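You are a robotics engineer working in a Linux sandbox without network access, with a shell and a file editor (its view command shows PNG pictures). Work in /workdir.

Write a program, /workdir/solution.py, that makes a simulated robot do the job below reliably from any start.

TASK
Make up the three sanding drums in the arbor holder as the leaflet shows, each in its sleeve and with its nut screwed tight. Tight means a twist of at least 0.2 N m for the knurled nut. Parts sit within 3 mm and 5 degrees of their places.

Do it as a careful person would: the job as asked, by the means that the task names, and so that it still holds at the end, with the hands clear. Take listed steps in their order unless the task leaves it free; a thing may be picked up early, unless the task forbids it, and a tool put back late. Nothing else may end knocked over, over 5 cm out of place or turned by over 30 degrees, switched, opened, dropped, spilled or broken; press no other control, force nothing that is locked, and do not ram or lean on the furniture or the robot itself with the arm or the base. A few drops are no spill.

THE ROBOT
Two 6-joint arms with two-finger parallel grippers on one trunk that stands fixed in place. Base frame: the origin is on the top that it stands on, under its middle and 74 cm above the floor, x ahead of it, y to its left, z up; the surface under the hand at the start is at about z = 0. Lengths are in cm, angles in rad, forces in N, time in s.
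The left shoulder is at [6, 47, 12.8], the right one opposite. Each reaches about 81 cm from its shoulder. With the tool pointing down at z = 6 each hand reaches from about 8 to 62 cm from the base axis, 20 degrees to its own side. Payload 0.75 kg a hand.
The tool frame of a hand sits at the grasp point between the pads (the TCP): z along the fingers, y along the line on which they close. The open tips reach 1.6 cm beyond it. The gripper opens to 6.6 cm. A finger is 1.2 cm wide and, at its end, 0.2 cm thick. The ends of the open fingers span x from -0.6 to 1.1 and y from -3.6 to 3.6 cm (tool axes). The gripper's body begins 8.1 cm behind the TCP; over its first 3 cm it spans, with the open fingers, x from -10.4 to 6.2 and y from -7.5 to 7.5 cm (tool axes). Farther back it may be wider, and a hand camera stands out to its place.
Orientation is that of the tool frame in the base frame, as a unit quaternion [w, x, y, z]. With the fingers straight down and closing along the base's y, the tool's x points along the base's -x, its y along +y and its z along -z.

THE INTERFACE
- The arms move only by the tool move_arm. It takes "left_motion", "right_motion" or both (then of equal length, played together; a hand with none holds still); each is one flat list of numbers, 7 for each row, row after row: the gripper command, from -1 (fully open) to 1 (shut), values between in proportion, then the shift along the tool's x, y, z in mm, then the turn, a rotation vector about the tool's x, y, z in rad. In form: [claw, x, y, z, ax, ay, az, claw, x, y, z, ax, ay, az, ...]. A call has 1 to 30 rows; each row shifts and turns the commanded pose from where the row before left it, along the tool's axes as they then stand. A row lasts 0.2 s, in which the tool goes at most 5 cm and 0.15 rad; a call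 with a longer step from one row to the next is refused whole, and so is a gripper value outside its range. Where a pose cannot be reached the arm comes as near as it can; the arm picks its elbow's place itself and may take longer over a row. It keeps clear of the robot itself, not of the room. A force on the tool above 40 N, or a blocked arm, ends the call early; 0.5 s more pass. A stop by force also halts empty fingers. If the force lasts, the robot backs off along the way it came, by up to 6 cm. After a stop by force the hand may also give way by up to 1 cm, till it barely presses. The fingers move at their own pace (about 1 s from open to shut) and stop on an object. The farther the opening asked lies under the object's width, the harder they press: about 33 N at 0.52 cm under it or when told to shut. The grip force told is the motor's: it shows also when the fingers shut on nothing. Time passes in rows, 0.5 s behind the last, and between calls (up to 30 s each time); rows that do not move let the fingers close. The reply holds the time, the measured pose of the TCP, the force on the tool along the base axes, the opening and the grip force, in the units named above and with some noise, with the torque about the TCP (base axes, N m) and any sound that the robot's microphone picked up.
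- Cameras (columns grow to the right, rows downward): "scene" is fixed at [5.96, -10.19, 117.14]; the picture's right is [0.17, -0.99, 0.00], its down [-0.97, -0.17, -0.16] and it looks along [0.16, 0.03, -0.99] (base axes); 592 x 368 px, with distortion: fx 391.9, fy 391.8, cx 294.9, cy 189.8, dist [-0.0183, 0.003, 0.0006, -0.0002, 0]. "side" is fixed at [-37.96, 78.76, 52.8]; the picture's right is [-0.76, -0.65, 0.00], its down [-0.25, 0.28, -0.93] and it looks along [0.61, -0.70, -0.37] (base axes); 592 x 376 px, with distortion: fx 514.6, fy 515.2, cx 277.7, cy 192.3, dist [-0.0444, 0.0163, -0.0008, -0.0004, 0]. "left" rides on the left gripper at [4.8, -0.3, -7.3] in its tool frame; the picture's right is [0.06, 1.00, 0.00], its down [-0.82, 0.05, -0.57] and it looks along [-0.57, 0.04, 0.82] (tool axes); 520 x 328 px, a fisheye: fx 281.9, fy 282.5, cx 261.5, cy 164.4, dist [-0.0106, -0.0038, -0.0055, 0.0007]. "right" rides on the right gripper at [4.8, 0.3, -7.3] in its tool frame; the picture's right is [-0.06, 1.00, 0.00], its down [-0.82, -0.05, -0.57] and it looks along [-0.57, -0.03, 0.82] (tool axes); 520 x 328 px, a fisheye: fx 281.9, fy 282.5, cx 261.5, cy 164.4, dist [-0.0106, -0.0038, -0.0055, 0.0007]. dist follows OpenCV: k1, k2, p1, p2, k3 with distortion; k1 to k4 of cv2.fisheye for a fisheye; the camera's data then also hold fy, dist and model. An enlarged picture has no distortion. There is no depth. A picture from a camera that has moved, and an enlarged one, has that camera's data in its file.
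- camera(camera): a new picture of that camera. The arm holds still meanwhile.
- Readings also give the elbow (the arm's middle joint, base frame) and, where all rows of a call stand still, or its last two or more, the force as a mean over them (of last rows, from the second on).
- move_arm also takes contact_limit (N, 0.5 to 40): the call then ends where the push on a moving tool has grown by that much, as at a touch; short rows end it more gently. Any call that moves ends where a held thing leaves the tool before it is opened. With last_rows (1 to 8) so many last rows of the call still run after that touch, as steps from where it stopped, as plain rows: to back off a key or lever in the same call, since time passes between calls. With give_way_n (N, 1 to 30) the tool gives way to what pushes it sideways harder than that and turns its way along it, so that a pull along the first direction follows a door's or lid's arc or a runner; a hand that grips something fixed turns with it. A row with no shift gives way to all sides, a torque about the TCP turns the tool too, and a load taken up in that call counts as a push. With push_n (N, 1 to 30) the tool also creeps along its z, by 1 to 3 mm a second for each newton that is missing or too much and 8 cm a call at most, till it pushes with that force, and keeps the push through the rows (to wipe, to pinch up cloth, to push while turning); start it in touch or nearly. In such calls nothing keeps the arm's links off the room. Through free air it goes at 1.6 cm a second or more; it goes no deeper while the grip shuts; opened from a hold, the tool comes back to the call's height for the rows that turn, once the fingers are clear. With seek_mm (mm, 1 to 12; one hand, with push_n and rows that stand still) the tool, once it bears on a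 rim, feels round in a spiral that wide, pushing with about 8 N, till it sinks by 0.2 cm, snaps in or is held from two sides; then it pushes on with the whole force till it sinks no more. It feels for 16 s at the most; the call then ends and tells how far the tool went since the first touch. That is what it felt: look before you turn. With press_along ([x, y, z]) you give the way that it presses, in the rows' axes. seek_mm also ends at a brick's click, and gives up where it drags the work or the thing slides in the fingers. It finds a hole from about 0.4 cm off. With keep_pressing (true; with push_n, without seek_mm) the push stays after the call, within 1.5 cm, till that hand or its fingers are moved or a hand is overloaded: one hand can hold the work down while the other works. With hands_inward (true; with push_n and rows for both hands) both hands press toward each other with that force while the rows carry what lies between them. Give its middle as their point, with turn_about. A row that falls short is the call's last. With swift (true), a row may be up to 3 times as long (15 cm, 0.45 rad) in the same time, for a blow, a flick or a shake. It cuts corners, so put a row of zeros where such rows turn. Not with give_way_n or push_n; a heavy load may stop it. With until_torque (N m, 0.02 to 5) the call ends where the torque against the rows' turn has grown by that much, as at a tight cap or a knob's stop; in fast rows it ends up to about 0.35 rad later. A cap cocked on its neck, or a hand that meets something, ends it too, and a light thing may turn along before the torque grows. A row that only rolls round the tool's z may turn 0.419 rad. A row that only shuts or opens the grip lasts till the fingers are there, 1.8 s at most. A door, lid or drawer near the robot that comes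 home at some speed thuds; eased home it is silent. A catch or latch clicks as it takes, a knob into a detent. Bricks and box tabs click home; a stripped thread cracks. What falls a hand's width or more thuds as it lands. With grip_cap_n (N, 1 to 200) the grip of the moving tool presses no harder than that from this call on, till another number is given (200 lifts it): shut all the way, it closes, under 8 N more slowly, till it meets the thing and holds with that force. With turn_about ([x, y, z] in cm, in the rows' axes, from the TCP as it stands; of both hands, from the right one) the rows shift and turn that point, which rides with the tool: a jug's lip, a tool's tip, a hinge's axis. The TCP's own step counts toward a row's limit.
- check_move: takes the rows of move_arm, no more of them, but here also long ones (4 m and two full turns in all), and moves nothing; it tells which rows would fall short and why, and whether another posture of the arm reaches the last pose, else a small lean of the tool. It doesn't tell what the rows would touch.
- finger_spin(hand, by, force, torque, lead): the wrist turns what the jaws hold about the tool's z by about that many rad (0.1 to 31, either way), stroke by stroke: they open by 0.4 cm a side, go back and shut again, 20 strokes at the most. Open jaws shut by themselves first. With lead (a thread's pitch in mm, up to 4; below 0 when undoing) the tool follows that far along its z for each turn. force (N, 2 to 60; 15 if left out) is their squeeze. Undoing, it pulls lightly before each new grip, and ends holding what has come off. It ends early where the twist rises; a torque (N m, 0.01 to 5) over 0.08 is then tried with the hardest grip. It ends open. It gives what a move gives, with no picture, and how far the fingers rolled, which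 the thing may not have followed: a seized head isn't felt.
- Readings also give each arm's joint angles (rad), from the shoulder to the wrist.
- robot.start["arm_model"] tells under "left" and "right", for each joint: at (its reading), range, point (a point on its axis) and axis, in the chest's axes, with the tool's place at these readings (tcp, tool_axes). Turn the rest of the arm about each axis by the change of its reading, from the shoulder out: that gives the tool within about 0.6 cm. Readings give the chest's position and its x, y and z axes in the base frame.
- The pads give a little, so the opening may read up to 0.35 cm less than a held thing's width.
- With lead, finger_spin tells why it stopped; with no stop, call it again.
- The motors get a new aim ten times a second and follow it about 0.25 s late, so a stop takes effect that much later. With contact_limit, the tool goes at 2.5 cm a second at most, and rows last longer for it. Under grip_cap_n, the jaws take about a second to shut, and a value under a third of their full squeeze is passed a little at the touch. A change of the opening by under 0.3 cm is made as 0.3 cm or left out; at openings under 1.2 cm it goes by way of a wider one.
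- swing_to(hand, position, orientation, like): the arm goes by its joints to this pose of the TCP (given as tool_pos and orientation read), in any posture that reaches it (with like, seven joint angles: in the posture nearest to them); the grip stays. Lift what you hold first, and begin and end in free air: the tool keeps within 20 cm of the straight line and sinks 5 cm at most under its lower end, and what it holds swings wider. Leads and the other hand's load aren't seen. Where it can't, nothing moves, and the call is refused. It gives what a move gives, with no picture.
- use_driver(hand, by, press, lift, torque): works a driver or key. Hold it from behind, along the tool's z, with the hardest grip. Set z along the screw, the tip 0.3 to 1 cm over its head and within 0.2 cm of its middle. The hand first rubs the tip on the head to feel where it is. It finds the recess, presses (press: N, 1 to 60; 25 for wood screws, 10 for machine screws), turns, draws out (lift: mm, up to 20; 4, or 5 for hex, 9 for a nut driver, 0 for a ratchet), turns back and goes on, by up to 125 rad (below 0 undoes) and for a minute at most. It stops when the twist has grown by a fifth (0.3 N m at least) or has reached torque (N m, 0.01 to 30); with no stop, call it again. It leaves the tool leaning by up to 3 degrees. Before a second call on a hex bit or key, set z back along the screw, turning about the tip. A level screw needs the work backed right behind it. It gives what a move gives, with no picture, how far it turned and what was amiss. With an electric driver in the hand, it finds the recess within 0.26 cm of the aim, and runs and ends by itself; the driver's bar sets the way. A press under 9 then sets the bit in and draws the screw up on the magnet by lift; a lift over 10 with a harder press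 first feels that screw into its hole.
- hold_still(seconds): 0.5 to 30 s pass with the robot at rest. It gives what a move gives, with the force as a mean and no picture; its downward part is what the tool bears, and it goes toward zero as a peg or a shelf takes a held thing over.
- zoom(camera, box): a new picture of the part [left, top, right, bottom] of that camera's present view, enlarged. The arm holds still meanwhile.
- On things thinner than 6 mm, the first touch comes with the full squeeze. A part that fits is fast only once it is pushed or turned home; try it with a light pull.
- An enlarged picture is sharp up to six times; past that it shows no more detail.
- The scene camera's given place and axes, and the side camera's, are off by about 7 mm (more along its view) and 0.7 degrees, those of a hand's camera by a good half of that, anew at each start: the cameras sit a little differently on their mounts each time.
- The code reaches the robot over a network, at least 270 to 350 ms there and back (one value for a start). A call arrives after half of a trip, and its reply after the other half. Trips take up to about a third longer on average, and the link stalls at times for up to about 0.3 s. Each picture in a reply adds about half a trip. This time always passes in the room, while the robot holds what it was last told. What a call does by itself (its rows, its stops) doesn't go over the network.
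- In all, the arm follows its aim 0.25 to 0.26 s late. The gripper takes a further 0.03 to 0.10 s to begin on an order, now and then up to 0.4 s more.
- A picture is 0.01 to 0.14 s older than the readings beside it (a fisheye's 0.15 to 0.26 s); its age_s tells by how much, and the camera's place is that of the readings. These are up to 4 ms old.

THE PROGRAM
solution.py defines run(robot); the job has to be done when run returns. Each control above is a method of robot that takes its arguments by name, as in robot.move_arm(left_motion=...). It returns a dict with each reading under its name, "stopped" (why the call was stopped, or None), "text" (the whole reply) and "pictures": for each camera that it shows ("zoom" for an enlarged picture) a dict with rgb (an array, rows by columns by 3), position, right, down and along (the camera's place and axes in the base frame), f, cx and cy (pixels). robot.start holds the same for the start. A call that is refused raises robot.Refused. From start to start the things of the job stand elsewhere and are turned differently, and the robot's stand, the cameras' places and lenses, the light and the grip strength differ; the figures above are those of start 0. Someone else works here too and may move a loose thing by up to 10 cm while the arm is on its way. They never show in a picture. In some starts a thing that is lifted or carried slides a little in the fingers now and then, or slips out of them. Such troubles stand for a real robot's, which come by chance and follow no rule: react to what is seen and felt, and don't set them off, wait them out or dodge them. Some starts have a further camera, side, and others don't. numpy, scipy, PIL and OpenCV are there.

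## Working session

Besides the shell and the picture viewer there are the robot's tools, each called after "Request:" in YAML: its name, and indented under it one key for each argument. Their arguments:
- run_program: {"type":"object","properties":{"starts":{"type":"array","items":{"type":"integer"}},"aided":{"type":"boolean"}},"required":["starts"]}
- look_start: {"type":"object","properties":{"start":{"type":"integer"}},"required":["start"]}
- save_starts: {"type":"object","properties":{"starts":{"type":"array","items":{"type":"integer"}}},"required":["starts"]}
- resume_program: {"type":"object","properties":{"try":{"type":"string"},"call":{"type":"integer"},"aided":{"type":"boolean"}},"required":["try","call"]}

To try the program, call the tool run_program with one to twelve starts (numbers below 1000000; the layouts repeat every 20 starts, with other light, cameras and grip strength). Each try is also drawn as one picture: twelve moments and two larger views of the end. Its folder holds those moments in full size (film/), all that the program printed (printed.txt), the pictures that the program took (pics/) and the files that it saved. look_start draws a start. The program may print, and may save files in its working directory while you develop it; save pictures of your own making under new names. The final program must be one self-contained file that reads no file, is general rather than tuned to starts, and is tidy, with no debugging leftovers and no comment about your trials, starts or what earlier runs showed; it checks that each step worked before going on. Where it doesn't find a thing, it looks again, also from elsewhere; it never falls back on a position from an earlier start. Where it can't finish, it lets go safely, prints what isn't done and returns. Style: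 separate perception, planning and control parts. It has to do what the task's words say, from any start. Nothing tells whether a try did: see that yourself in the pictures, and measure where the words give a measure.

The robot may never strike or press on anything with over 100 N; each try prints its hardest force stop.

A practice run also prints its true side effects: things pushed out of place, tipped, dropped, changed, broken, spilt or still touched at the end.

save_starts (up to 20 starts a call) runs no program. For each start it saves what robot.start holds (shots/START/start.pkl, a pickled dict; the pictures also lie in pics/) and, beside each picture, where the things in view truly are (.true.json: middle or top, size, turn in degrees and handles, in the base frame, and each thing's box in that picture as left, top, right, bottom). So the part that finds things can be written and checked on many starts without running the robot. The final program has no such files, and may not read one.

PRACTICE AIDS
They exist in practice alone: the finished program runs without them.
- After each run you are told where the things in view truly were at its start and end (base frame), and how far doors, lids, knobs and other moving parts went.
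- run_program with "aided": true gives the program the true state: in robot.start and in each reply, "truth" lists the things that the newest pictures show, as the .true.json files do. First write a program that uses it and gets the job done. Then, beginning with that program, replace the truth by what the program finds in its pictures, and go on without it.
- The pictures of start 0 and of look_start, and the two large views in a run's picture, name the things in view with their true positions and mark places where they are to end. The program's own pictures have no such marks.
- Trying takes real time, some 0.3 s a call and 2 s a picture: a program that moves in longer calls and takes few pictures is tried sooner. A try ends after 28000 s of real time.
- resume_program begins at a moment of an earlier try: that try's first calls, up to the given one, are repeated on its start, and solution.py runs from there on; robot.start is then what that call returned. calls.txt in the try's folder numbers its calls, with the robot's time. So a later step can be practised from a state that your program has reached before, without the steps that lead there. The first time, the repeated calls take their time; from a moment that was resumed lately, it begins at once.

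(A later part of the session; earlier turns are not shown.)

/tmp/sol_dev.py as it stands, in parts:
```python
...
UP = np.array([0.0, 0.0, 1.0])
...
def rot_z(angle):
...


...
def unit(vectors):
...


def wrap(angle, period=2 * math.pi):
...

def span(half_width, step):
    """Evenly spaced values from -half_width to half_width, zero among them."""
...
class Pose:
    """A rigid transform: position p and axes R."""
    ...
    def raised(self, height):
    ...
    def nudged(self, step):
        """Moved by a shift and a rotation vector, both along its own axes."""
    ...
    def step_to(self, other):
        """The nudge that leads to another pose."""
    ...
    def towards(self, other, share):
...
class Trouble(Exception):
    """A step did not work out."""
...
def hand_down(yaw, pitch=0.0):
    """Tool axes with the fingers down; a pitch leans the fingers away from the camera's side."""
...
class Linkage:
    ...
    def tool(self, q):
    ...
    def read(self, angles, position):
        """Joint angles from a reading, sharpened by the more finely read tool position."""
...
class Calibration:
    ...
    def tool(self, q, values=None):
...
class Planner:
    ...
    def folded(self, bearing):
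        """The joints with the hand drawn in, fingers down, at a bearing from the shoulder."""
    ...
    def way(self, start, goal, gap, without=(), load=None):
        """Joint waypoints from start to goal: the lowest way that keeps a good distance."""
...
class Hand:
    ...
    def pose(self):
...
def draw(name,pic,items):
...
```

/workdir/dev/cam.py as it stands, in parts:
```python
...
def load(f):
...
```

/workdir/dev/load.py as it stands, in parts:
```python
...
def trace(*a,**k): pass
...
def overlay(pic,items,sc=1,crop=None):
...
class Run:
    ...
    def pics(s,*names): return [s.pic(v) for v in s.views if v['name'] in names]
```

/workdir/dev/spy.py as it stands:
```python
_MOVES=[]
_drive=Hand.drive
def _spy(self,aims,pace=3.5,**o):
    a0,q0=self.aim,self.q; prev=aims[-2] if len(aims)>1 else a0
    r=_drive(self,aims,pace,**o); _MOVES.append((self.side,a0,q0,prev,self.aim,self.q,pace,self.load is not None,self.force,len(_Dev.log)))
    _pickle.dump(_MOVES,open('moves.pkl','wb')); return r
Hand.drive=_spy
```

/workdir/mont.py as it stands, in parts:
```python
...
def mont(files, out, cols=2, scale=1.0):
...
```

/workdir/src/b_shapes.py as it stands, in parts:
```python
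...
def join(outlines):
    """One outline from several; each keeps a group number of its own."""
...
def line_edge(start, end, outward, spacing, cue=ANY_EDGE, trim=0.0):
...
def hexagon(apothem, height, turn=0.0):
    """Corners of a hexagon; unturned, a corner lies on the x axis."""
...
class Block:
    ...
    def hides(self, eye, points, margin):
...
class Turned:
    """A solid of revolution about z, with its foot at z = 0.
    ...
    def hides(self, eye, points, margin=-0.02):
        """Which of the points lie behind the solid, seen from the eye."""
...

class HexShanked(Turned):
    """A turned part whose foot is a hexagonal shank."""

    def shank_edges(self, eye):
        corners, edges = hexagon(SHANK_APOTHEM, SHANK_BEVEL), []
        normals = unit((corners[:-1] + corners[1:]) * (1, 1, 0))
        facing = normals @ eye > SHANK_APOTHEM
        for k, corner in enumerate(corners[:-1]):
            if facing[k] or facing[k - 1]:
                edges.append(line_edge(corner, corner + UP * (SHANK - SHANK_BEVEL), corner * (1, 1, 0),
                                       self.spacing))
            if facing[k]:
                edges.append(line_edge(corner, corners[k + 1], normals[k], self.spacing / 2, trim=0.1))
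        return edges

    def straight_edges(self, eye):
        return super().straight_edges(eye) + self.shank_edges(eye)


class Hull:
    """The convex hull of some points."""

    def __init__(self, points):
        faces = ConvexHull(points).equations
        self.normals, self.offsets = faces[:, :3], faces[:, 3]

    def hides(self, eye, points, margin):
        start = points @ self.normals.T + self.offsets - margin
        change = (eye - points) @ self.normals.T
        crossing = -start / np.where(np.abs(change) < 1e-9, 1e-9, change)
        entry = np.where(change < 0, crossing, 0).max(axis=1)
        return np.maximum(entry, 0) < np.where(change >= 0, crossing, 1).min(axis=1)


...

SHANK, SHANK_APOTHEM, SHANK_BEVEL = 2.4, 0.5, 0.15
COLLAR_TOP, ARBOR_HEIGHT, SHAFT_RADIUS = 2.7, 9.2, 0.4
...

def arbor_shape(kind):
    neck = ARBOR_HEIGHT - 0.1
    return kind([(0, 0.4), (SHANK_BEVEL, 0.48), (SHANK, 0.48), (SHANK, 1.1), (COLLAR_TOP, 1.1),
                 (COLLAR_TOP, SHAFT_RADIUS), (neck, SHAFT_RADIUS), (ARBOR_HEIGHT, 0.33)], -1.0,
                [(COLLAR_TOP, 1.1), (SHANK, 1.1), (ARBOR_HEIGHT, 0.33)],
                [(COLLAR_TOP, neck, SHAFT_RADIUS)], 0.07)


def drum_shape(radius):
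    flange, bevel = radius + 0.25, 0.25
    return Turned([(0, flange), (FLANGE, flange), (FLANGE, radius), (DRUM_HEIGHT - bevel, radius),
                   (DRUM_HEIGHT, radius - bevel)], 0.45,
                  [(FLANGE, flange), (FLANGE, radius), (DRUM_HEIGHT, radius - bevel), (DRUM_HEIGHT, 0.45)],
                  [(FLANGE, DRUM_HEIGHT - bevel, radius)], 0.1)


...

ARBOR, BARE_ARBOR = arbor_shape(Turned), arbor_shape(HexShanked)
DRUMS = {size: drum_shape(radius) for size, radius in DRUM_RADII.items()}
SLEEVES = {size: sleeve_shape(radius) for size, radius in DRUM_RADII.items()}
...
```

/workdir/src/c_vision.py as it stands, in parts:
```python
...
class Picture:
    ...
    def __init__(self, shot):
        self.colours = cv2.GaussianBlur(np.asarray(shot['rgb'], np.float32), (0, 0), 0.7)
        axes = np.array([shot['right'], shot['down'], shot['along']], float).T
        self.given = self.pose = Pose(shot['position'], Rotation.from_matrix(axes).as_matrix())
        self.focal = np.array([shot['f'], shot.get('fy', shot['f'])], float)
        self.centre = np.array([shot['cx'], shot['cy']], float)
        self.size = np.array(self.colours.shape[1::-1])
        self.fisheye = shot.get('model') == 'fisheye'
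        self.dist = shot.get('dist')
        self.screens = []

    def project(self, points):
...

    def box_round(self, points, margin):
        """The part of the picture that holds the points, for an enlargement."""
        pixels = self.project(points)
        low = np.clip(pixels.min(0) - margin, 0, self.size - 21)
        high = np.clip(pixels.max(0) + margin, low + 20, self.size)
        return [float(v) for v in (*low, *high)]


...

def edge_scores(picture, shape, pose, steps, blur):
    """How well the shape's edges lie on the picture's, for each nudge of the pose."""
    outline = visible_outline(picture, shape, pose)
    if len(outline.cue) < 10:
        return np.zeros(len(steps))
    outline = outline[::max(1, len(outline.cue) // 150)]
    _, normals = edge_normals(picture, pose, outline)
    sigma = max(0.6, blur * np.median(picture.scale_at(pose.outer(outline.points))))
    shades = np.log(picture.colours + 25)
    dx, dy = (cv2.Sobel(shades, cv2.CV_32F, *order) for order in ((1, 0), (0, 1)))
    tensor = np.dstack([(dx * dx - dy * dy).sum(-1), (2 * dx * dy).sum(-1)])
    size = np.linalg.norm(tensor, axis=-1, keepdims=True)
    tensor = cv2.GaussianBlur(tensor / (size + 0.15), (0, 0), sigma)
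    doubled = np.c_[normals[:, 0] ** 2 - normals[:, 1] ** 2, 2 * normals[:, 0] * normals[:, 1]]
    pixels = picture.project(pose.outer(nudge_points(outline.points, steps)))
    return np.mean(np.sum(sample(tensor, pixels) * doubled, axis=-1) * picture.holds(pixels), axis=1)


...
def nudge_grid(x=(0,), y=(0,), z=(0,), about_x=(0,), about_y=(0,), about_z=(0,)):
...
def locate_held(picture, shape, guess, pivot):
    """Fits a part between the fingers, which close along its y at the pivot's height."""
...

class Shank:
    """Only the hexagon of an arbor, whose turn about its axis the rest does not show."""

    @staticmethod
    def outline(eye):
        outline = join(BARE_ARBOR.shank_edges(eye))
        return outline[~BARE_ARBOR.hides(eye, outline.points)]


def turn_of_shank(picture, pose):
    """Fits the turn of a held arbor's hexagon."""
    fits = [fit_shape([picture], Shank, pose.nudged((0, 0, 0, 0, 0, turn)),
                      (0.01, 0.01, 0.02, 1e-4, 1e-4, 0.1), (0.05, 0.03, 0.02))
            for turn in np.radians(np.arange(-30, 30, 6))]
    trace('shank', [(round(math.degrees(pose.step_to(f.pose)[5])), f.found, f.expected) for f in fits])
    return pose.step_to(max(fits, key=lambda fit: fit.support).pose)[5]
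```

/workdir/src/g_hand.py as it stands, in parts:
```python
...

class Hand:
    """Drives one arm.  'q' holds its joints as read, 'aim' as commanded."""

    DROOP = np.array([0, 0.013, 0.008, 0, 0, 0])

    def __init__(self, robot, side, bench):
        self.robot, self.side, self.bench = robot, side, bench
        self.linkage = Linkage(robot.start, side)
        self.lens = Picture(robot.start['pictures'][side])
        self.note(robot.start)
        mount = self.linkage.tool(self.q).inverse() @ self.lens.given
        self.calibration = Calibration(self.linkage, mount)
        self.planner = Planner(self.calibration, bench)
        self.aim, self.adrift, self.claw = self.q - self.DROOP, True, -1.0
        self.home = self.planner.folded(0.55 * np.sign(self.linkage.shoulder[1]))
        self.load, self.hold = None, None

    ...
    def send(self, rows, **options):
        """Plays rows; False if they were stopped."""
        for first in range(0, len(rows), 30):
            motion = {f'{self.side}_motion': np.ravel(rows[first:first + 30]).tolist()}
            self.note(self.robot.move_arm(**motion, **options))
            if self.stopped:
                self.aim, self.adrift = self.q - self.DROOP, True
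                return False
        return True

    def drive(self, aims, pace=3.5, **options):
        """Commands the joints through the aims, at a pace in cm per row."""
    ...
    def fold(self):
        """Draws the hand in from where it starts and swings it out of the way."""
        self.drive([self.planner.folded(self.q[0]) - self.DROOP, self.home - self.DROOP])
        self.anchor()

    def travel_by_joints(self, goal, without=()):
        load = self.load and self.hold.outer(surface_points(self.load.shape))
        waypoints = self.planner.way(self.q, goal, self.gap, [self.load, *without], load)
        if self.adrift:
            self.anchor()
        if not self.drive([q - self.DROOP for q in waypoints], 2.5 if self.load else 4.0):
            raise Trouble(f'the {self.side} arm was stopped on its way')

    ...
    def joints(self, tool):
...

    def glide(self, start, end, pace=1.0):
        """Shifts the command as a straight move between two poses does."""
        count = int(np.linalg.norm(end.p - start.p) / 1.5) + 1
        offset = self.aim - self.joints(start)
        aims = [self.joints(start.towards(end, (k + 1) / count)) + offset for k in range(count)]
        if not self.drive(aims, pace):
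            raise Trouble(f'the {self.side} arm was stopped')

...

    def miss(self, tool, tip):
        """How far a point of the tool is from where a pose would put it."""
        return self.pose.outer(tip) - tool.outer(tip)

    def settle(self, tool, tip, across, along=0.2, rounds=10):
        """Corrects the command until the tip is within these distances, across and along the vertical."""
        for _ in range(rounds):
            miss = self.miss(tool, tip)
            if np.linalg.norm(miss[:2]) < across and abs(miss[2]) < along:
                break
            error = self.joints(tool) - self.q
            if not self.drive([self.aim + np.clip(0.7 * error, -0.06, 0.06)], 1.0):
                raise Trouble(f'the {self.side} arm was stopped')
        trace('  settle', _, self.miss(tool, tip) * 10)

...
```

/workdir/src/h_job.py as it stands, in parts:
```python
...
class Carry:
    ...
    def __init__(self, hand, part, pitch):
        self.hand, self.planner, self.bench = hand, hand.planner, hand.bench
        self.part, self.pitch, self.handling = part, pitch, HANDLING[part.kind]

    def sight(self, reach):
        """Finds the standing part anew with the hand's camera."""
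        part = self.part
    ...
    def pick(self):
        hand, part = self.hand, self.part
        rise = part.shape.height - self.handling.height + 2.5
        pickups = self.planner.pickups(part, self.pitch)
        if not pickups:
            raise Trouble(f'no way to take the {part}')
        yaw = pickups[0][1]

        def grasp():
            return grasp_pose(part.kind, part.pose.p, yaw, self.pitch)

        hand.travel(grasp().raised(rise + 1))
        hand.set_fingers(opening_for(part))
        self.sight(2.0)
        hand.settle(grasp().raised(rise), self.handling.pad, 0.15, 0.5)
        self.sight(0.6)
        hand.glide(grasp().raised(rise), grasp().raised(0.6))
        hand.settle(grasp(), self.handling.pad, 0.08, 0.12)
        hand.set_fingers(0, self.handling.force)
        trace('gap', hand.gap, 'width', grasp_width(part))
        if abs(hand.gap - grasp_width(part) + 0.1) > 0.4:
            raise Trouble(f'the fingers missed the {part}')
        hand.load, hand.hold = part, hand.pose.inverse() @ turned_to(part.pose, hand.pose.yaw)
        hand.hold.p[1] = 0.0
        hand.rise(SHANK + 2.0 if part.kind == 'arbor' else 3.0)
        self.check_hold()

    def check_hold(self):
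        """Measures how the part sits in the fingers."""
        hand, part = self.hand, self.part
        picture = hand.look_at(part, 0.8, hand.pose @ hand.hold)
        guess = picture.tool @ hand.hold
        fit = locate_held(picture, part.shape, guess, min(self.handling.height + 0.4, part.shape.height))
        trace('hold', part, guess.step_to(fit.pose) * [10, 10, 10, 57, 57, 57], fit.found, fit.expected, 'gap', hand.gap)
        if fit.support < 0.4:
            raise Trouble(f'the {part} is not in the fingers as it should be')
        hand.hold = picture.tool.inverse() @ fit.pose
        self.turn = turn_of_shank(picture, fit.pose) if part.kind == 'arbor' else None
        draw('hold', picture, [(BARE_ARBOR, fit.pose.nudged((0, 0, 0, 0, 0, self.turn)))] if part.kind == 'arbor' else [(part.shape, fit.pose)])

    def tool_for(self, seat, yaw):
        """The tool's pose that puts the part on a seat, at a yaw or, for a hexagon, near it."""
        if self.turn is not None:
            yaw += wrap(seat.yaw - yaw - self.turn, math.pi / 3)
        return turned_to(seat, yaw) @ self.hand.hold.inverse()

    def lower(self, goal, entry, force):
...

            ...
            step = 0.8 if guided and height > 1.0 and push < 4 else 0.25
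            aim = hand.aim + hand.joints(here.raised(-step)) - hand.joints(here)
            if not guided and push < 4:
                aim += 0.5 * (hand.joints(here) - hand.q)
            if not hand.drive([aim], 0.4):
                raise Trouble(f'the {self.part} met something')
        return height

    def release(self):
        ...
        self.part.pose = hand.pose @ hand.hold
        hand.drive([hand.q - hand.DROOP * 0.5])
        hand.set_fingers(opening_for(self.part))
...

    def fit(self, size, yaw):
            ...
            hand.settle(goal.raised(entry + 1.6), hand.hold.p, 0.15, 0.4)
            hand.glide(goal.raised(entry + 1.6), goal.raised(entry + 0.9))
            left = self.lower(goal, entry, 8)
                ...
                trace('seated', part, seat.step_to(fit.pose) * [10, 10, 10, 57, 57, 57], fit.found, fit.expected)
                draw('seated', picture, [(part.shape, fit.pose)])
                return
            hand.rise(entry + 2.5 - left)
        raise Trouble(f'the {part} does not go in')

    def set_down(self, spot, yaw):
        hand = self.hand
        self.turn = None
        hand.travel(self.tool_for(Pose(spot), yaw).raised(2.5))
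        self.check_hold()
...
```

Request:
run_program:
  starts: [1,4,5,9]
  aided: true

```text
start 1: the program ran to its end; ended at 171 s after 78 calls; force stops 0; side effects: none; picture: runs/012_start1/film.png
truly, at the start (base frame, cm): arbor middle [25.5, 17.0, 5.0], turned -90.0 degrees; small rubber drum middle [54.9, 28.6, 2.7], turned -80.0 degrees; small sanding sleeve middle [11.8, -21.3, 2.5], turned 37.0 degrees; arbor middle [25.5, 11.5, 5.0], turned -73.0 degrees; medium rubber drum middle [40.4, 26.4, 2.7], turned 144.0 degrees; medium sanding sleeve middle [51.0, -4.6, 2.5], turned -12.0 degrees; arbor middle [25.5, 6.0, 5.0], turned -56.0 degrees; large rubber drum middle [11.5, 10.8, 2.7], turned 90.0 degrees; large sanding sleeve middle [24.3, -7.1, 2.5], turned -40.0 degrees; knurled nut middle [34.1, 25.0, 0.7], turned 107.0 degrees; knurled nut middle [32.0, -18.9, 0.7], turned -166.0 degrees; knurled nut middle [25.9, -24.4, 0.7], turned 162.0 degrees; leaflet middle [65.9, -0.8, 13.3], turned -91.0 degrees
truly, at the end (base frame, cm): arbor middle [25.5, 17.0, 5.0], turned -90.0 degrees; small rubber drum middle [54.9, 28.6, 2.7], turned -80.0 degrees; small sanding sleeve middle [11.8, -21.3, 2.5], turned 37.0 degrees; arbor middle [25.5, 11.5, 5.0], turned -73.0 degrees; medium rubber drum middle [40.4, 26.4, 2.7], turned 144.0 degrees; medium sanding sleeve middle [51.0, -4.6, 2.5], turned -12.0 degrees; arbor middle [25.5, 6.0, 5.0], turned -56.0 degrees; large rubber drum middle [11.5, 10.8, 2.7], turned 90.0 degrees; large sanding sleeve middle [24.3, -7.1, 2.5], turned -40.0 degrees; knurled nut middle [34.1, 25.0, 0.7], turned 107.0 degrees; knurled nut middle [32.0, -18.9, 0.7], turned -166.0 degrees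; knurled nut middle [25.9, -24.4, 0.7], turned 162.0 degrees; locker door middle [32.0, -91.2, 3.7], turned -93.0 degrees; locker door middle [13.0, -91.2, 3.7], turned -88.0 degrees

start 4: the program ran to its end; ended at 170 s after 78 calls; force stops 0; side effects: none; picture: runs/012_start4/film.png
truly, at the start (base frame, cm): arbor middle [25.5, 22.0, 5.0], turned -90.0 degrees; small rubber drum middle [23.8, 36.7, 2.7], turned -50.0 degrees; small sanding sleeve middle [48.9, -4.1, 2.5], turned -2.0 degrees; arbor middle [25.5, 16.5, 5.0], turned -73.0 degrees; medium rubber drum middle [46.7, 4.2, 2.7], turned -170.0 degrees; medium sanding sleeve middle [44.2, -25.9, 2.5], turned -111.0 degrees; arbor middle [25.5, 11.0, 5.0], turned -56.0 degrees; large rubber drum middle [38.7, 33.3, 2.7], turned 20.0 degrees; large sanding sleeve middle [35.6, -27.7, 2.5], turned 173.0 degrees; knurled nut middle [29.2, -27.7, 0.7], turned -163.0 degrees; knurled nut middle [23.1, 3.3, 0.7], turned 97.0 degrees; knurled nut middle [18.7, -13.0, 0.7], turned -55.0 degrees; leaflet middle [64.1, 3.0, 13.3], turned -92.0 degrees
truly, at the end (base frame, cm): arbor middle [25.5, 22.0, 5.0], turned -90.0 degrees; small rubber drum middle [23.8, 36.7, 2.7], turned -50.0 degrees; small sanding sleeve middle [48.9, -4.1, 2.5], turned -2.0 degrees; arbor middle [25.5, 16.5, 5.0], turned -73.0 degrees; medium rubber drum middle [46.7, 4.2, 2.7], turned -170.0 degrees; medium sanding sleeve middle [44.2, -25.9, 2.5], turned -111.0 degrees; arbor middle [25.5, 11.0, 5.0], turned -56.0 degrees; large rubber drum middle [38.7, 33.3, 2.7], turned 20.0 degrees; large sanding sleeve middle [35.6, -27.7, 2.5], turned 173.0 degrees; knurled nut middle [29.2, -27.7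, 0.7], turned -163.0 degrees; knurled nut middle [23.1, 3.3, 0.7], turned 97.0 degrees; knurled nut middle [18.7, -13.0, 0.7], turned -55.0 degrees; locker door middle [32.0, -86.2, 3.7], turned -93.0 degrees; locker door middle [13.0, -86.2, 3.7], turned -88.0 degrees

start 5: the program ran to its end; ended at 169 s after 78 calls; force stops 0; side effects: none; picture: runs/012_start5/film.png
truly, at the start (base frame, cm): arbor middle [10.5, 22.0, 5.0], turned -90.0 degrees; small rubber drum middle [9.9, 30.8, 2.7], turned -27.0 degrees; small sanding sleeve middle [33.1, -4.3, 2.5], turned 14.0 degrees; arbor middle [10.5, 16.5, 5.0], turned -73.0 degrees; medium rubber drum middle [30.4, 25.0, 2.7], turned -165.0 degrees; medium sanding sleeve middle [7.2, -8.3, 2.5], turned -84.0 degrees; arbor middle [10.5, 11.0, 5.0], turned -56.0 degrees; large rubber drum middle [34.9, 12.6, 2.7], turned -67.0 degrees; large sanding sleeve middle [11.6, 0.8, 2.5], turned 143.0 degrees; knurled nut middle [16.4, 27.5, 0.7], turned -37.0 degrees; knurled nut middle [27.5, -14.5, 0.7], turned -32.0 degrees; knurled nut middle [25.3, -23.8, 0.7], turned 42.0 degrees
truly, at the end (base frame, cm): arbor middle [10.5, 22.0, 5.0], turned -90.0 degrees; small rubber drum middle [9.9, 30.8, 2.7], turned -27.0 degrees; small sanding sleeve middle [33.1, -4.3, 2.5], turned 14.0 degrees; arbor middle [10.5, 16.5, 5.0], turned -73.0 degrees; medium rubber drum middle [30.4, 25.0, 2.7], turned -165.0 degrees; medium sanding sleeve middle [7.2, -8.3, 2.5], turned -84.0 degrees; arbor middle [10.5, 11.0, 5.0], turned -56.0 degrees; large rubber drum middle [34.9, 12.6, 2.7], turned -67.0 degrees; large sanding sleeve middle [11.6, 0.8, 2.5], turned 143.0 degrees; knurled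 nut middle [16.4, 27.5, 0.7], turned -37.0 degrees; knurled nut middle [27.5, -14.5, 0.7], turned -32.0 degrees; knurled nut middle [25.3, -23.8, 0.7], turned 42.0 degrees; locker door middle [17.0, -86.2, 3.7], turned -93.0 degrees; stile middle [33.0, -95.9, 0.9], turned 1.0 degrees; locker door middle [-2.0, -86.2, 3.7], turned -88.0 degrees

start 9: the program ran to its end; ended at 173 s after 78 calls; force stops 0; side effects: none; picture: runs/012_start9/film.png
truly, at the start (base frame, cm): arbor middle [20.5, 27.0, 5.0], turned -90.0 degrees; small rubber drum middle [42.5, 32.6, 2.7], turned 113.0 degrees; small sanding sleeve middle [27.3, -13.0, 2.5], turned 18.0 degrees; arbor middle [20.5, 21.5, 5.0], turned -73.0 degrees; medium rubber drum middle [25.6, 39.3, 2.7], turned 72.0 degrees; medium sanding sleeve middle [33.3, -31.7, 2.5], turned -51.0 degrees; arbor middle [20.5, 16.0, 5.0], turned -56.0 degrees; large rubber drum middle [44.4, 6.5, 2.7], turned 151.0 degrees; large sanding sleeve middle [36.1, -18.8, 2.5], turned 154.0 degrees; knurled nut middle [24.2, -22.3, 0.7], turned 41.0 degrees; knurled nut middle [16.0, -12.1, 0.7], turned -99.0 degrees; knurled nut middle [20.2, 9.8, 0.7], turned 16.0 degrees; leaflet middle [60.4, 7.2, 13.3], turned -87.0 degrees
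truly, at the end (base frame, cm): arbor middle [20.5, 27.0, 5.0], turned -90.0 degrees; small rubber drum middle [42.5, 32.6, 2.7], turned 113.0 degrees; small sanding sleeve middle [27.3, -13.0, 2.5], turned 18.0 degrees; arbor middle [20.5, 21.5, 5.0], turned -73.0 degrees; medium rubber drum middle [25.6, 39.3, 2.7], turned 72.0 degrees; medium sanding sleeve middle [33.3, -31.7, 2.5], turned -51.0 degrees; arbor middle [20.5, 16.0, 5.0], turned -56.0 degrees; large rubber drum middle [44.4, 6.5, 2.7], turned 151.0 degrees; large sanding sleeve middle [36.1, -18.8, 2.5], turned 154.0 degrees; knurled nut middle [24.2, -22.3, 0.7], turned 41.0 degrees; knurled nut middle [16.0, -12.1, 0.7], turned -99.0 degrees; knurled nut middle [20.2, 9.8, 0.7], turned 16.0 degrees; locker door middle [27.0, -81.2, 3.7], turned -93.0 degrees; locker door middle [8.0, -81.2, 3.7], turned -88.0 degrees; stile middle [43.0, -90.9, 0.9], turned 1.0 degrees
```

```bash
cd /workdir; cat > dev/t9.py <<'E'
import pickle,numpy as np,sys
np.set_printoptions(precision=0,suppress=True,linewidth=170)
for st in (1,4,5,9):
  M=pickle.load(open(f'runs/012_start{st}/moves.pkl','rb'))
  for side in ('left','right'):
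    m=[x for x in M if x[0]==side and x[6]<2]; out=[]; 
    for k in range(0,len(m),6):
        g=m[k:k+6]; lag=np.array([x[4]-x[5] for x in g])*1000; s=np.sign([x[4]-x[3] for x in g])
        hi=np.array([lag[s[:,j]>0,j].mean() for j in range(6)]); lo=np.array([lag[s[:,j]<0,j].mean() for j in range(6)])
        sd=np.sqrt((((lag-np.where(s>0,hi,lo))**2).sum(0))/4); out.append([(hi+lo)/2,(hi-lo)/2,sd])
    o=np.array(out); print(st,side,'mid2',o[:,0,1],'band2',o[:,1,1],'mid3',o[:,0,2],'band3',o[:,1,2],'mid',o[:,0].mean(0),'band',o[:,1].mean(0),'sd',o[:,2].mean(0))
print([x[5].round(2).tolist() for x in m[::6]])
E
python3 dev/t9.py | sed 's/  */ /g; s/\[ /[/g; s/ \]/]/g; s/\. / /g; s/\.\]/]/g'
```

```text
1 left mid2 [-10 -12 -22 -23 -26] band2 [7 8 14 12 15] mid3 [-6 -11 -6 -7 -4] band3 [10 12 16 8 9] mid [1 -19 -6 0 -4 -0] band [4 11 11 3 4 7] sd [3 2 11 3 5 4]
1 right mid2 [-10 -15 -23 -23 -28] band2 [4 9 12 13 13] mid3 [-6 -6 -2 -6 -8] band3 [7 10 9 6 4] mid [1 -20 -6 -2 -4 3] band [5 10 7 3 2 6] sd [2 3 6 3 5 4]
4 left mid2 [-9 -14 -20 -24 -29] band2 [6 9 13 12 14] mid3 [-8 -6 -7 -6 1] band3 [9 10 6 9 7] mid [1 -19 -5 -1 -5 0] band [5 11 8 4 2 4] sd [2 2 7 2 4 4]
4 right mid2 [-10 -12 -22 -23 -28] band2 [6 7 12 13 16] mid3 [-5 -9 -7 -6 -1] band3 [10 11 8 9 5] mid [0 -19 -6 -1 -5 1] band [5 11 9 3 2 6] sd [2 2 8 3 5 3]
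5 left mid2 [-7 -13 -22 -25 -28] band2 [5 8 13 15 16] mid3 [-9 -8 -4 -4 -1] band3 [8 9 10 11 11] mid [2 -19 -5 -1 -5 2] band [5 11 10 4 3 5] sd [2 2 8 2 4 2]
5 right mid2 [-9 -14 -21 -23 -28] band2 [7 8 13 13 15] mid3 [-8 -7 -5 -6 -4] band3 [9 7 7 8 2] mid [-0 -19 -6 -2 -5 0] band [5 11 7 3 1 7] sd [2 3 6 2 4 3]
9 left mid2 [-9 -14 -22 -24 -26] band2 [6 8 12 14 13] mid3 [-9 -6 -5 -6 -9] band3 [11 9 7 9 9] mid [1 -19 -7 0 -4 0] band [5 11 9 4 3 6] sd [2 1 7 2 4 4]
9 right mid2 [-7 -13 -21 -24 -29] band2 [6 9 13 15 13] mid3 [-10 -7 -6 -4 -1] band3 [10 9 8 9 3] mid [-1 -19 -6 -0 -5 -0] band [5 11 8 3 2 5] sd [2 3 6 2 5 3]
[[1.21, -0.48, 2.12, 0.04, 1.33, 0.04], [1.21, -0.22, 2.0, 0.03, 1.04, 0.05], [1.21, 0.34, 1.27, 0.04, 1.56, 0.04], [1.22, 0.46, 1.11, 0.03, 1.41, 0.05], [1.21, 0.6, 0.91, 0.04, 1.27, 0.04]]
```

```bash
cd /workdir; python3 - <<'E'
s=open('src/b_shapes.py').read()
a=s.index("def arbor_shape(kind):"); b=s.index("def drum_shape")
s=s[:a]+s[b:]
s=s.replace("""ARBOR, BARE_ARBOR = arbor_shape(Turned), arbor_shape(HexShanked)
""","""ARBOR = Turned([(0, 0.4), (SHANK_BEVEL, 0.48), (SHANK, 0.48), (SHANK, 1.1), (2.66, 1.1), (2.66, SHAFT_RADIUS),
                (8.92, SHAFT_RADIUS), (9.04, 0.31), (ARBOR_HEIGHT, 0.3)], -1.0,
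               [(2.67, 1.095), (COLLAR_TOP, SHAFT_RADIUS), (7.757, SHAFT_RADIUS), (ARBOR_HEIGHT, 0.3)],
               [(COLLAR_TOP, 8.9, SHAFT_RADIUS)], 0.05)
""").replace("2.4, 0.5, 0.15","2.4, 0.5, 0.2")
a=s.index("class HexShanked"); b=s.index("class Hull")
s=s[:a]+'''class Shank:
    """The hexagonal foot of an arbor, which alone shows how the arbor is turned."""

    @staticmethod
    def outline(eye):
        corners, edges = hexagon(SHANK_APOTHEM, SHANK_BEVEL), []
        normals = unit((corners[:-1] + corners[1:]) * (1, 1, 0))
        facing = normals @ eye > SHANK_APOTHEM
        for k, corner in enumerate(corners[:-1]):
            if facing[k] or facing[k - 1]:
                edges.append(line_edge(corner, corner + UP * (SHANK - SHANK_BEVEL), corner * (1, 1, 0), 0.06))
            if facing[k]:
                edges.append(line_edge(corner, corners[k + 1], normals[k], 0.025, trim=0.1))
        outline = join(edges)
        return outline[~ARBOR.hides(eye, outline.points, 0.03)]


'''+s[b:]
open('src/b_shapes.py','w').write(s)
s=open('src/c_vision.py').read()
a=s.index("class Shank:")
s=s[:a]+'''SHANK_TURNS = np.radians(np.arange(-30, 30, 1.5))


def shank_scores(picture, pose):
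    """How well a held arbor's hexagon shows at each of the turns."""
    scores = []
    for turn in SHANK_TURNS:
        steps = nudge_grid(y=span(0.02, 0.01), z=span(0.12, 0.02)) @ np.kron(np.eye(2), rot_z(turn))
        scores.append(edge_scores(picture, Shank, pose.nudged((0, 0, 0, 0, 0, turn)), steps, 0.0, 0.02).max())
    return np.array(scores)
'''
s=s.replace('''def edge_scores(picture, shape, pose, steps, blur):''','''def edge_scores(picture, shape, pose, steps, blur, faint=0.15):''')
a=s.index("    shades = np.log"); b=s.index("    doubled = ")
s=s[:a]+"    tensor = picture.grain(round(sigma, 1), faint)\n"+s[b:]
s=s.replace('''    def box_round(self''','''    def grain(self, sigma, faint):
        """The direction of the edges at each pixel, as a vector at twice their normal's angle.

        It is about 1 long on any edge that is stronger than 'faint', and blurred by sigma pixels.
        """
        if (sigma, faint) not in self.grains:
            shades = np.log(self.colours + 25)
            dx, dy = (cv2.Sobel(shades, cv2.CV_32F, *order) for order in ((1, 0), (0, 1)))
            tensor = np.dstack([(dx * dx - dy * dy).sum(-1), (2 * dx * dy).sum(-1)])
            size = np.linalg.norm(tensor, axis=-1, keepdims=True)
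            self.grains[sigma, faint] = cv2.GaussianBlur(tensor / (size + faint), (0, 0), sigma)
        return self.grains[sigma, faint]

    def box_round(self''').replace("        self.screens = []\n","        self.screens, self.grains = [], {}\n")
open('src/c_vision.py','w').write(s)
E
cd dev; cat > t7.py <<'E'
from load import *
import time
r=Run('011_start1'); ps=r.pics('hold','lowered'); ims=[]
for p in ps:
    g=p.tool@Pose((.28,0,.5),hand_down(0,.35).T)@Pose((0,0,-5.9)); t=time.time()
    f=locate_held(p,ARBOR,g,5.4); s=shank_scores(p,f.pose); k=s.argmax()
    print(p.name,p.call,g.step_to(f.pose)*[10,10,10,57,57,57],round(f.support,2),'turn',np.degrees(SHANK_TURNS[k]),'world',wrap(math.degrees(f.pose.yaw+SHANK_TURNS[k]),60),(np.roll(s,20-k)[::2]*100).round().astype(int).tolist(),round(time.time()-t,1))
    ims.append(overlay(p,[(ARBOR,f.pose),(Shank,f.pose.nudged((0,0,0,0,0,SHANK_TURNS[k])))],2,(330,100,730,500)))
mont(ims[:8],'/tmp/a.png',4,1)
E
python3 t7.py
```

```text
hold 61 [ 8.97 -0.58  2.36 -0.6  -9.42 -0.  ] 0.88 turn -3.0000000000000004 world 0.20068659233226072 [16, 19, 18, 17, 17, 21, 29, 39, 51, 63, 67, 65, 54, 44, 35, 25, 19, 13, 13, 16] 0.3
hold 63 [ 8.96 -0.47  2.42 -0.45 -9.48 -0.  ] 0.88 turn -4.5 world -3.3336641130119915 [10, 12, 15, 21, 26, 32, 43, 55, 62, 67, 70, 69, 65, 59, 52, 41, 28, 18, 13, 9] 0.3
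lowered 80 [ 7.23 -0.08  1.   -0.08 -6.22 -0.  ] 0.87 turn -3.0000000000000004 world 27.111836170231342 [11, 9, 11, 13, 17, 19, 20, 28, 46, 66, 72, 64, 55, 39, 26, 17, 13, 9, 9, 10] 0.3
hold 83 [ 6.65 -0.28  2.25 -0.22 -7.02 -0.  ] 0.93 turn -3.0000000000000004 world 27.278337779134546 [27, 30, 27, 24, 19, 17, 23, 36, 50, 59, 64, 60, 55, 42, 31, 15, 9, 14, 17, 23] 0.3
lowered 103 [ 5.33 -0.28  0.92 -0.23 -4.07  0.  ] 0.87 turn -3.0000000000000004 world 9.721300817340456 [19, 15, 16, 20, 26, 27, 29, 35, 48, 65, 80, 72, 60, 48, 34, 25, 24, 21, 23, 21] 0.3
hold 106 [ 4.37 -0.4   2.21 -0.24 -4.56 -0.  ] 0.98 turn -3.0000000000000004 world 9.765875371694428 [24, 22, 26, 30, 29, 33, 38, 45, 53, 61, 66, 64, 57, 47, 35, 24, 22, 23, 25, 23] 0.3
lowered 125 [ 3.    0.04  0.91  0.1  -1.58 -0.  ] 0.8 turn -1.5000000000000002 world -0.007792565523786266 [17, 16, 18, 19, 21, 23, 26, 28, 39, 59, 68, 62, 50, 40, 25, 19, 19, 19, 22, 20] 0.3
hold 128 [ 2.38 -0.08  2.19  0.12 -2.46  0.  ] 0.94 turn 0.0 world 1.3807781437491684 [19, 20, 22, 24, 27, 33, 42, 55, 64, 69, 70, 66, 55, 44, 36, 29, 26, 23, 21, 17] 0.3
lowered 147 [-0.77 -0.05  1.19  0.04  2.35  0.  ] 0.86 turn 0.0 world 1.1382494996581727 [29, 29, 25, 22, 23, 29, 35, 43, 50, 68, 74, 67, 54, 41, 35, 37, 35, 35, 33, 30] 0.3
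```

View /tmp/a.png

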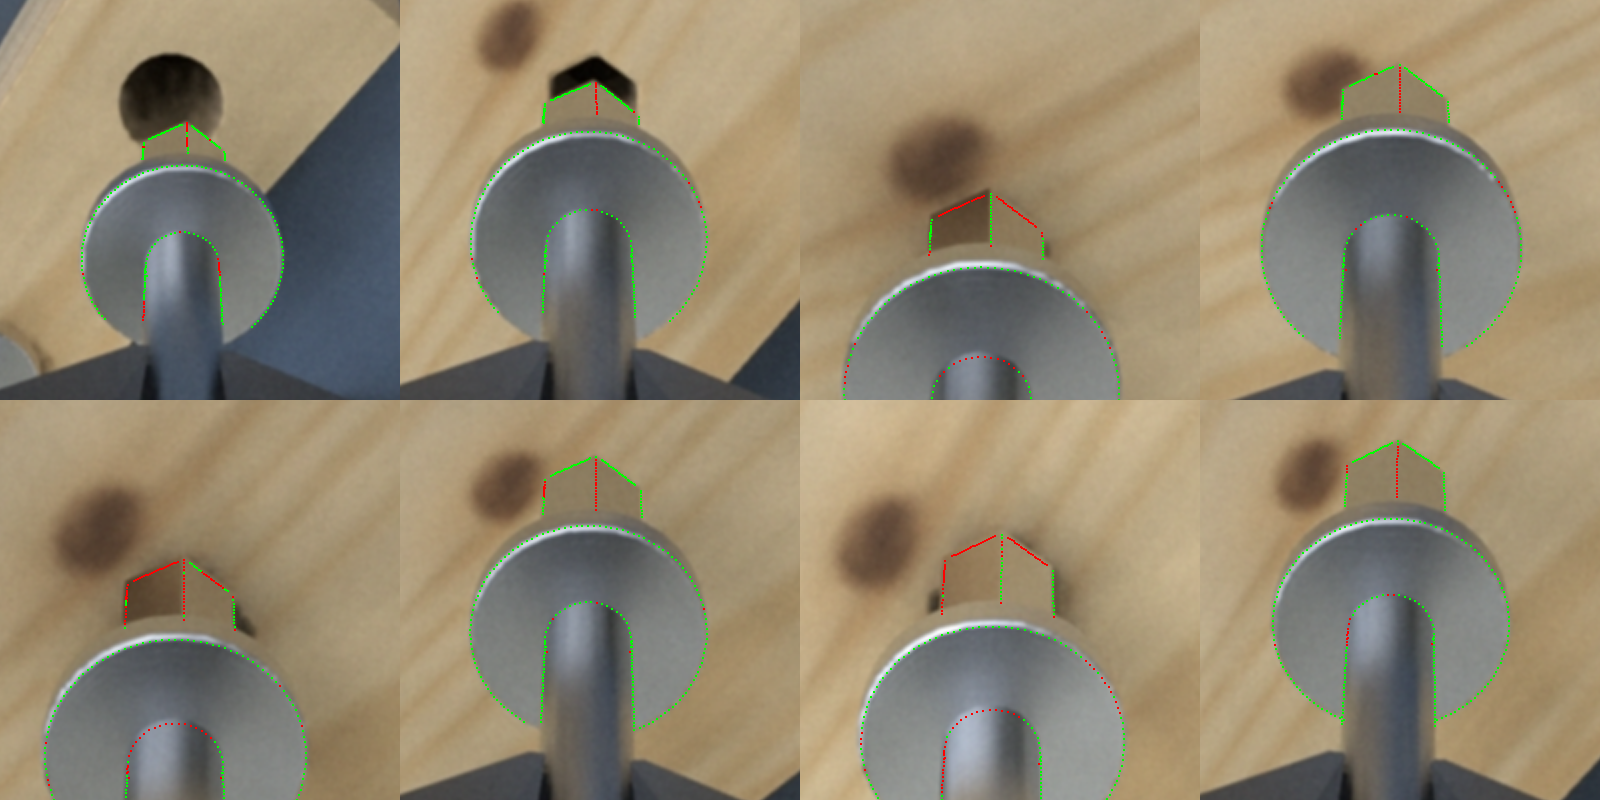

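```bash
cd /workdir; python3 - <<'E'
s=open('src/g_hand.py').read()
s=s.replace('''    DROOP = np.array([0, 0.013, 0.008, 0, 0, 0])

''','')
s=s.replace('''class Hand:
''','''def droop(q):
    """How far the command lies from joints that stand at rest under the arm's weight."""
    return np.array([0, -0.017 - 0.017 * q[1], -0.006, 0, -0.004, 0])


def friction(q):
    """How much farther the command must lead each joint to keep it moving."""
    return np.array([0.005, 0.0098 + 0.008 * q[1], 0.009, 0.003, 0.003, 0.006])


def command_for(q, way=0.0):
    """The command that brings the joints to q when they come this way."""
    return q + droop(q) + friction(q) * np.tanh(way / 0.01)


class Hand:
''')
s=s.replace("self.aim, self.adrift, self.claw = self.q - self.DROOP, True, -1.0","self.aim, self.adrift, self.claw = command_for(self.q), True, -1.0")
s=s.replace("self.aim, self.adrift = self.q - self.DROOP, True","self.aim, self.adrift = command_for(self.q), True")
s=s.replace("self.drive([self.planner.folded(self.q[0]) - self.DROOP, self.home - self.DROOP])","self.drive([command_for(self.planner.folded(self.q[0])), command_for(self.home)])")
s=s.replace("""        if not self.drive([q - self.DROOP for q in waypoints], 2.5 if self.load else 4.0):""","""        aims = [command_for(b, 0.7 * (b - a)) for a, b in zip([self.q, *waypoints], waypoints)]
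        if not self.drive(aims, 2.5 if self.load else 4.0):""")
a=s.index("    def glide("); b=s.index("    def miss(")
s=s[:a]+'''    def slack(self, way, share=1.0):
        """The command's lead over the joints at rest, with the friction taken up for a move this way."""
        slack, sign = self.aim - command_for(self.q), np.sign(way)
        lacking = np.maximum(0.0, share * friction(self.q) - sign * slack)
        return slack + sign * lacking * np.clip(np.abs(way) / 0.002 - 0.5, 0, 1)

    def glide(self, end, pace=1.0):
        """Moves straight to a pose, with all joints breaking loose together."""
        start = self.pose
        count = int(np.linalg.norm(end.p - start.p) / 1.5) + 1
        path = [self.q] + [self.joints(start.towards(end, (k + 1) / count)) for k in range(count)]
        slack = self.slack(path[1] - path[0])
        if not self.drive([command_for(q) + slack for q in path], pace):
            raise Trouble(f'the {self.side} arm was stopped')

    def rise(self, height, pace=1.0):
        self.glide(self.pose.raised(height), pace)

    def nudge(self, way, pace=0.5):
        """Moves the joints by a little."""
        if not self.drive([command_for(self.q + way) + self.slack(way, 0.7)], pace):
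            raise Trouble(f'the {self.side} arm was stopped')

    def relax(self):
        """Takes back the command to where the arm stands."""
        self.drive([command_for(self.q)])

'''+s[b:]
a=s.index("            error = self.joints(tool) - self.q"); b=s.index("        trace('  settle'")
s=s[:a]+"""            error = self.joints(tool) - self.q
            self.nudge(error - np.clip(0.3 * error, -0.003, 0.003), 1.0)
"""+s[b:]
open('src/g_hand.py','w').write(s)

s=open('src/h_job.py').read()
s=s.replace("hand.glide(grasp().raised(rise), grasp().raised(0.6))","hand.glide(grasp().raised(0.3))")
s=s.replace("min(self.handling.height + 0.4, part.shape.height)","max(0.3, self.handling.height - 0.6)")
a=s.index("        self.turn = turn_of_shank"); b=s.index("    def tool_for")
s=s[:a]+"""        if part.kind == 'arbor':
            self.turn_scores = 0.5 * self.turn_scores + shank_scores(picture, fit.pose)
            self.turn = SHANK_TURNS[self.turn_scores.argmax()]
            trace('   turn', math.degrees(self.turn), self.turn_scores.max(), np.median(self.turn_scores))
        draw('hold', picture, [(part.shape, fit.pose)] + ([(Shank, fit.pose.nudged((0, 0, 0, 0, 0, self.turn)))] if part.kind == 'arbor' else []))

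"""+s[b:]
s=s.replace("HANDLING[part.kind]\n\n","HANDLING[part.kind]\n        self.turn, self.turn_scores = None, 0.0\n\n",1)
s=s.replace("""            aim = hand.aim + hand.joints(here.raised(-step)) - hand.joints(here)
            if not guided and push < 4:
                aim += 0.5 * (hand.joints(here) - hand.q)
            if not hand.drive([aim], 0.4):
                raise Trouble(f'the {self.part} met something')
""","""            way = hand.joints(here.raised(-step)) - hand.joints(here)
            if not guided and push < 4:
                way += 0.6 * (hand.joints(here) - hand.q)
            hand.nudge(way)
""")
s=s.replace("hand.drive([hand.q - hand.DROOP * 0.5])","hand.relax()")
s=s.replace("hand.glide(goal.raised(entry + 1.6), goal.raised(entry + 0.9))","hand.glide(goal.raised(entry + 0.7))")
s=s.replace("        self.turn = None\n        hand.travel","        hand.travel")
s=s.replace("""                draw('seated', picture, [(part.shape, fit.pose)])
""","""                draw('seated', picture, [(part.shape, fit.pose)])
                part.pose = fit.pose
""")
open('src/h_job.py','w').write(s)
E
python3 build.py dev dev/truth.py dev/x3.py dev/spy.py
```

```text
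1471 lines
```

Request:
run_program:
  starts: [1]
  aided: true

```text
start 1: the program ran to its end; ended at 332 s after 202 calls; force stops 0; side effects: drum core1 is still touched; picture: runs/013_start1/film.png
truly, at the start (base frame, cm): arbor middle [25.5, 17.0, 5.0], turned -90.0 degrees; small rubber drum middle [54.9, 28.6, 2.7], turned -80.0 degrees; small sanding sleeve middle [11.8, -21.3, 2.5], turned 37.0 degrees; arbor middle [25.5, 11.5, 5.0], turned -73.0 degrees; medium rubber drum middle [40.4, 26.4, 2.7], turned 144.0 degrees; medium sanding sleeve middle [51.0, -4.6, 2.5], turned -12.0 degrees; arbor middle [25.5, 6.0, 5.0], turned -56.0 degrees; large rubber drum middle [11.5, 10.8, 2.7], turned 90.0 degrees; large sanding sleeve middle [24.3, -7.1, 2.5], turned -40.0 degrees; knurled nut middle [34.1, 25.0, 0.7], turned 107.0 degrees; knurled nut middle [32.0, -18.9, 0.7], turned -166.0 degrees; knurled nut middle [25.9, -24.4, 0.7], turned 162.0 degrees; leaflet middle [65.9, -0.8, 13.3], turned -91.0 degrees
truly, at the end (base frame, cm): arbor middle [37.6, 8.5, 5.4], turned -90.0 degrees; small rubber drum middle [54.9, 28.6, 2.7], turned -80.0 degrees; small sanding sleeve middle [11.8, -21.3, 2.5], turned 37.0 degrees; arbor middle [37.6, -1.0, 5.4], turned -30.0 degrees; medium rubber drum middle [37.5, -0.6, 14.7], turned 118.0 degrees; medium sanding sleeve middle [51.0, -4.6, 2.5], turned -12.0 degrees; arbor middle [37.6, -10.5, 5.4], turned -90.0 degrees; large rubber drum middle [11.5, 10.8, 2.7], turned 90.0 degrees; large sanding sleeve middle [24.3, -7.1, 2.5], turned -40.0 degrees; knurled nut middle [34.1, 25.0, 0.7], turned 107.0 degrees; knurled nut middle [32.0, -18.9, 0.7], turned -166.0 degrees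; knurled nut middle [25.9, -24.4, 0.7], turned 162.0 degrees; leaflet middle [65.9, -0.8, 13.3], turned -91.0 degrees; locker door middle [32.0, -91.2, 3.7], turned -93.0 degrees; locker door middle [13.0, -91.2, 3.7], turned -88.0 degrees
iew
    whiten = np.linalg.cholesky(np.linalg.inv(covariance)).T
             ~~~~~~~~~~~~~~~~~~^^^^^^^^^^^^^^^^^^^^^^^^^^^
    r = gufunc(a, signature=signature)
    raise LinAlgError("Matrix is not positive definite")
numpy.linalg.LinAlgError: Matrix is not positive definite
```

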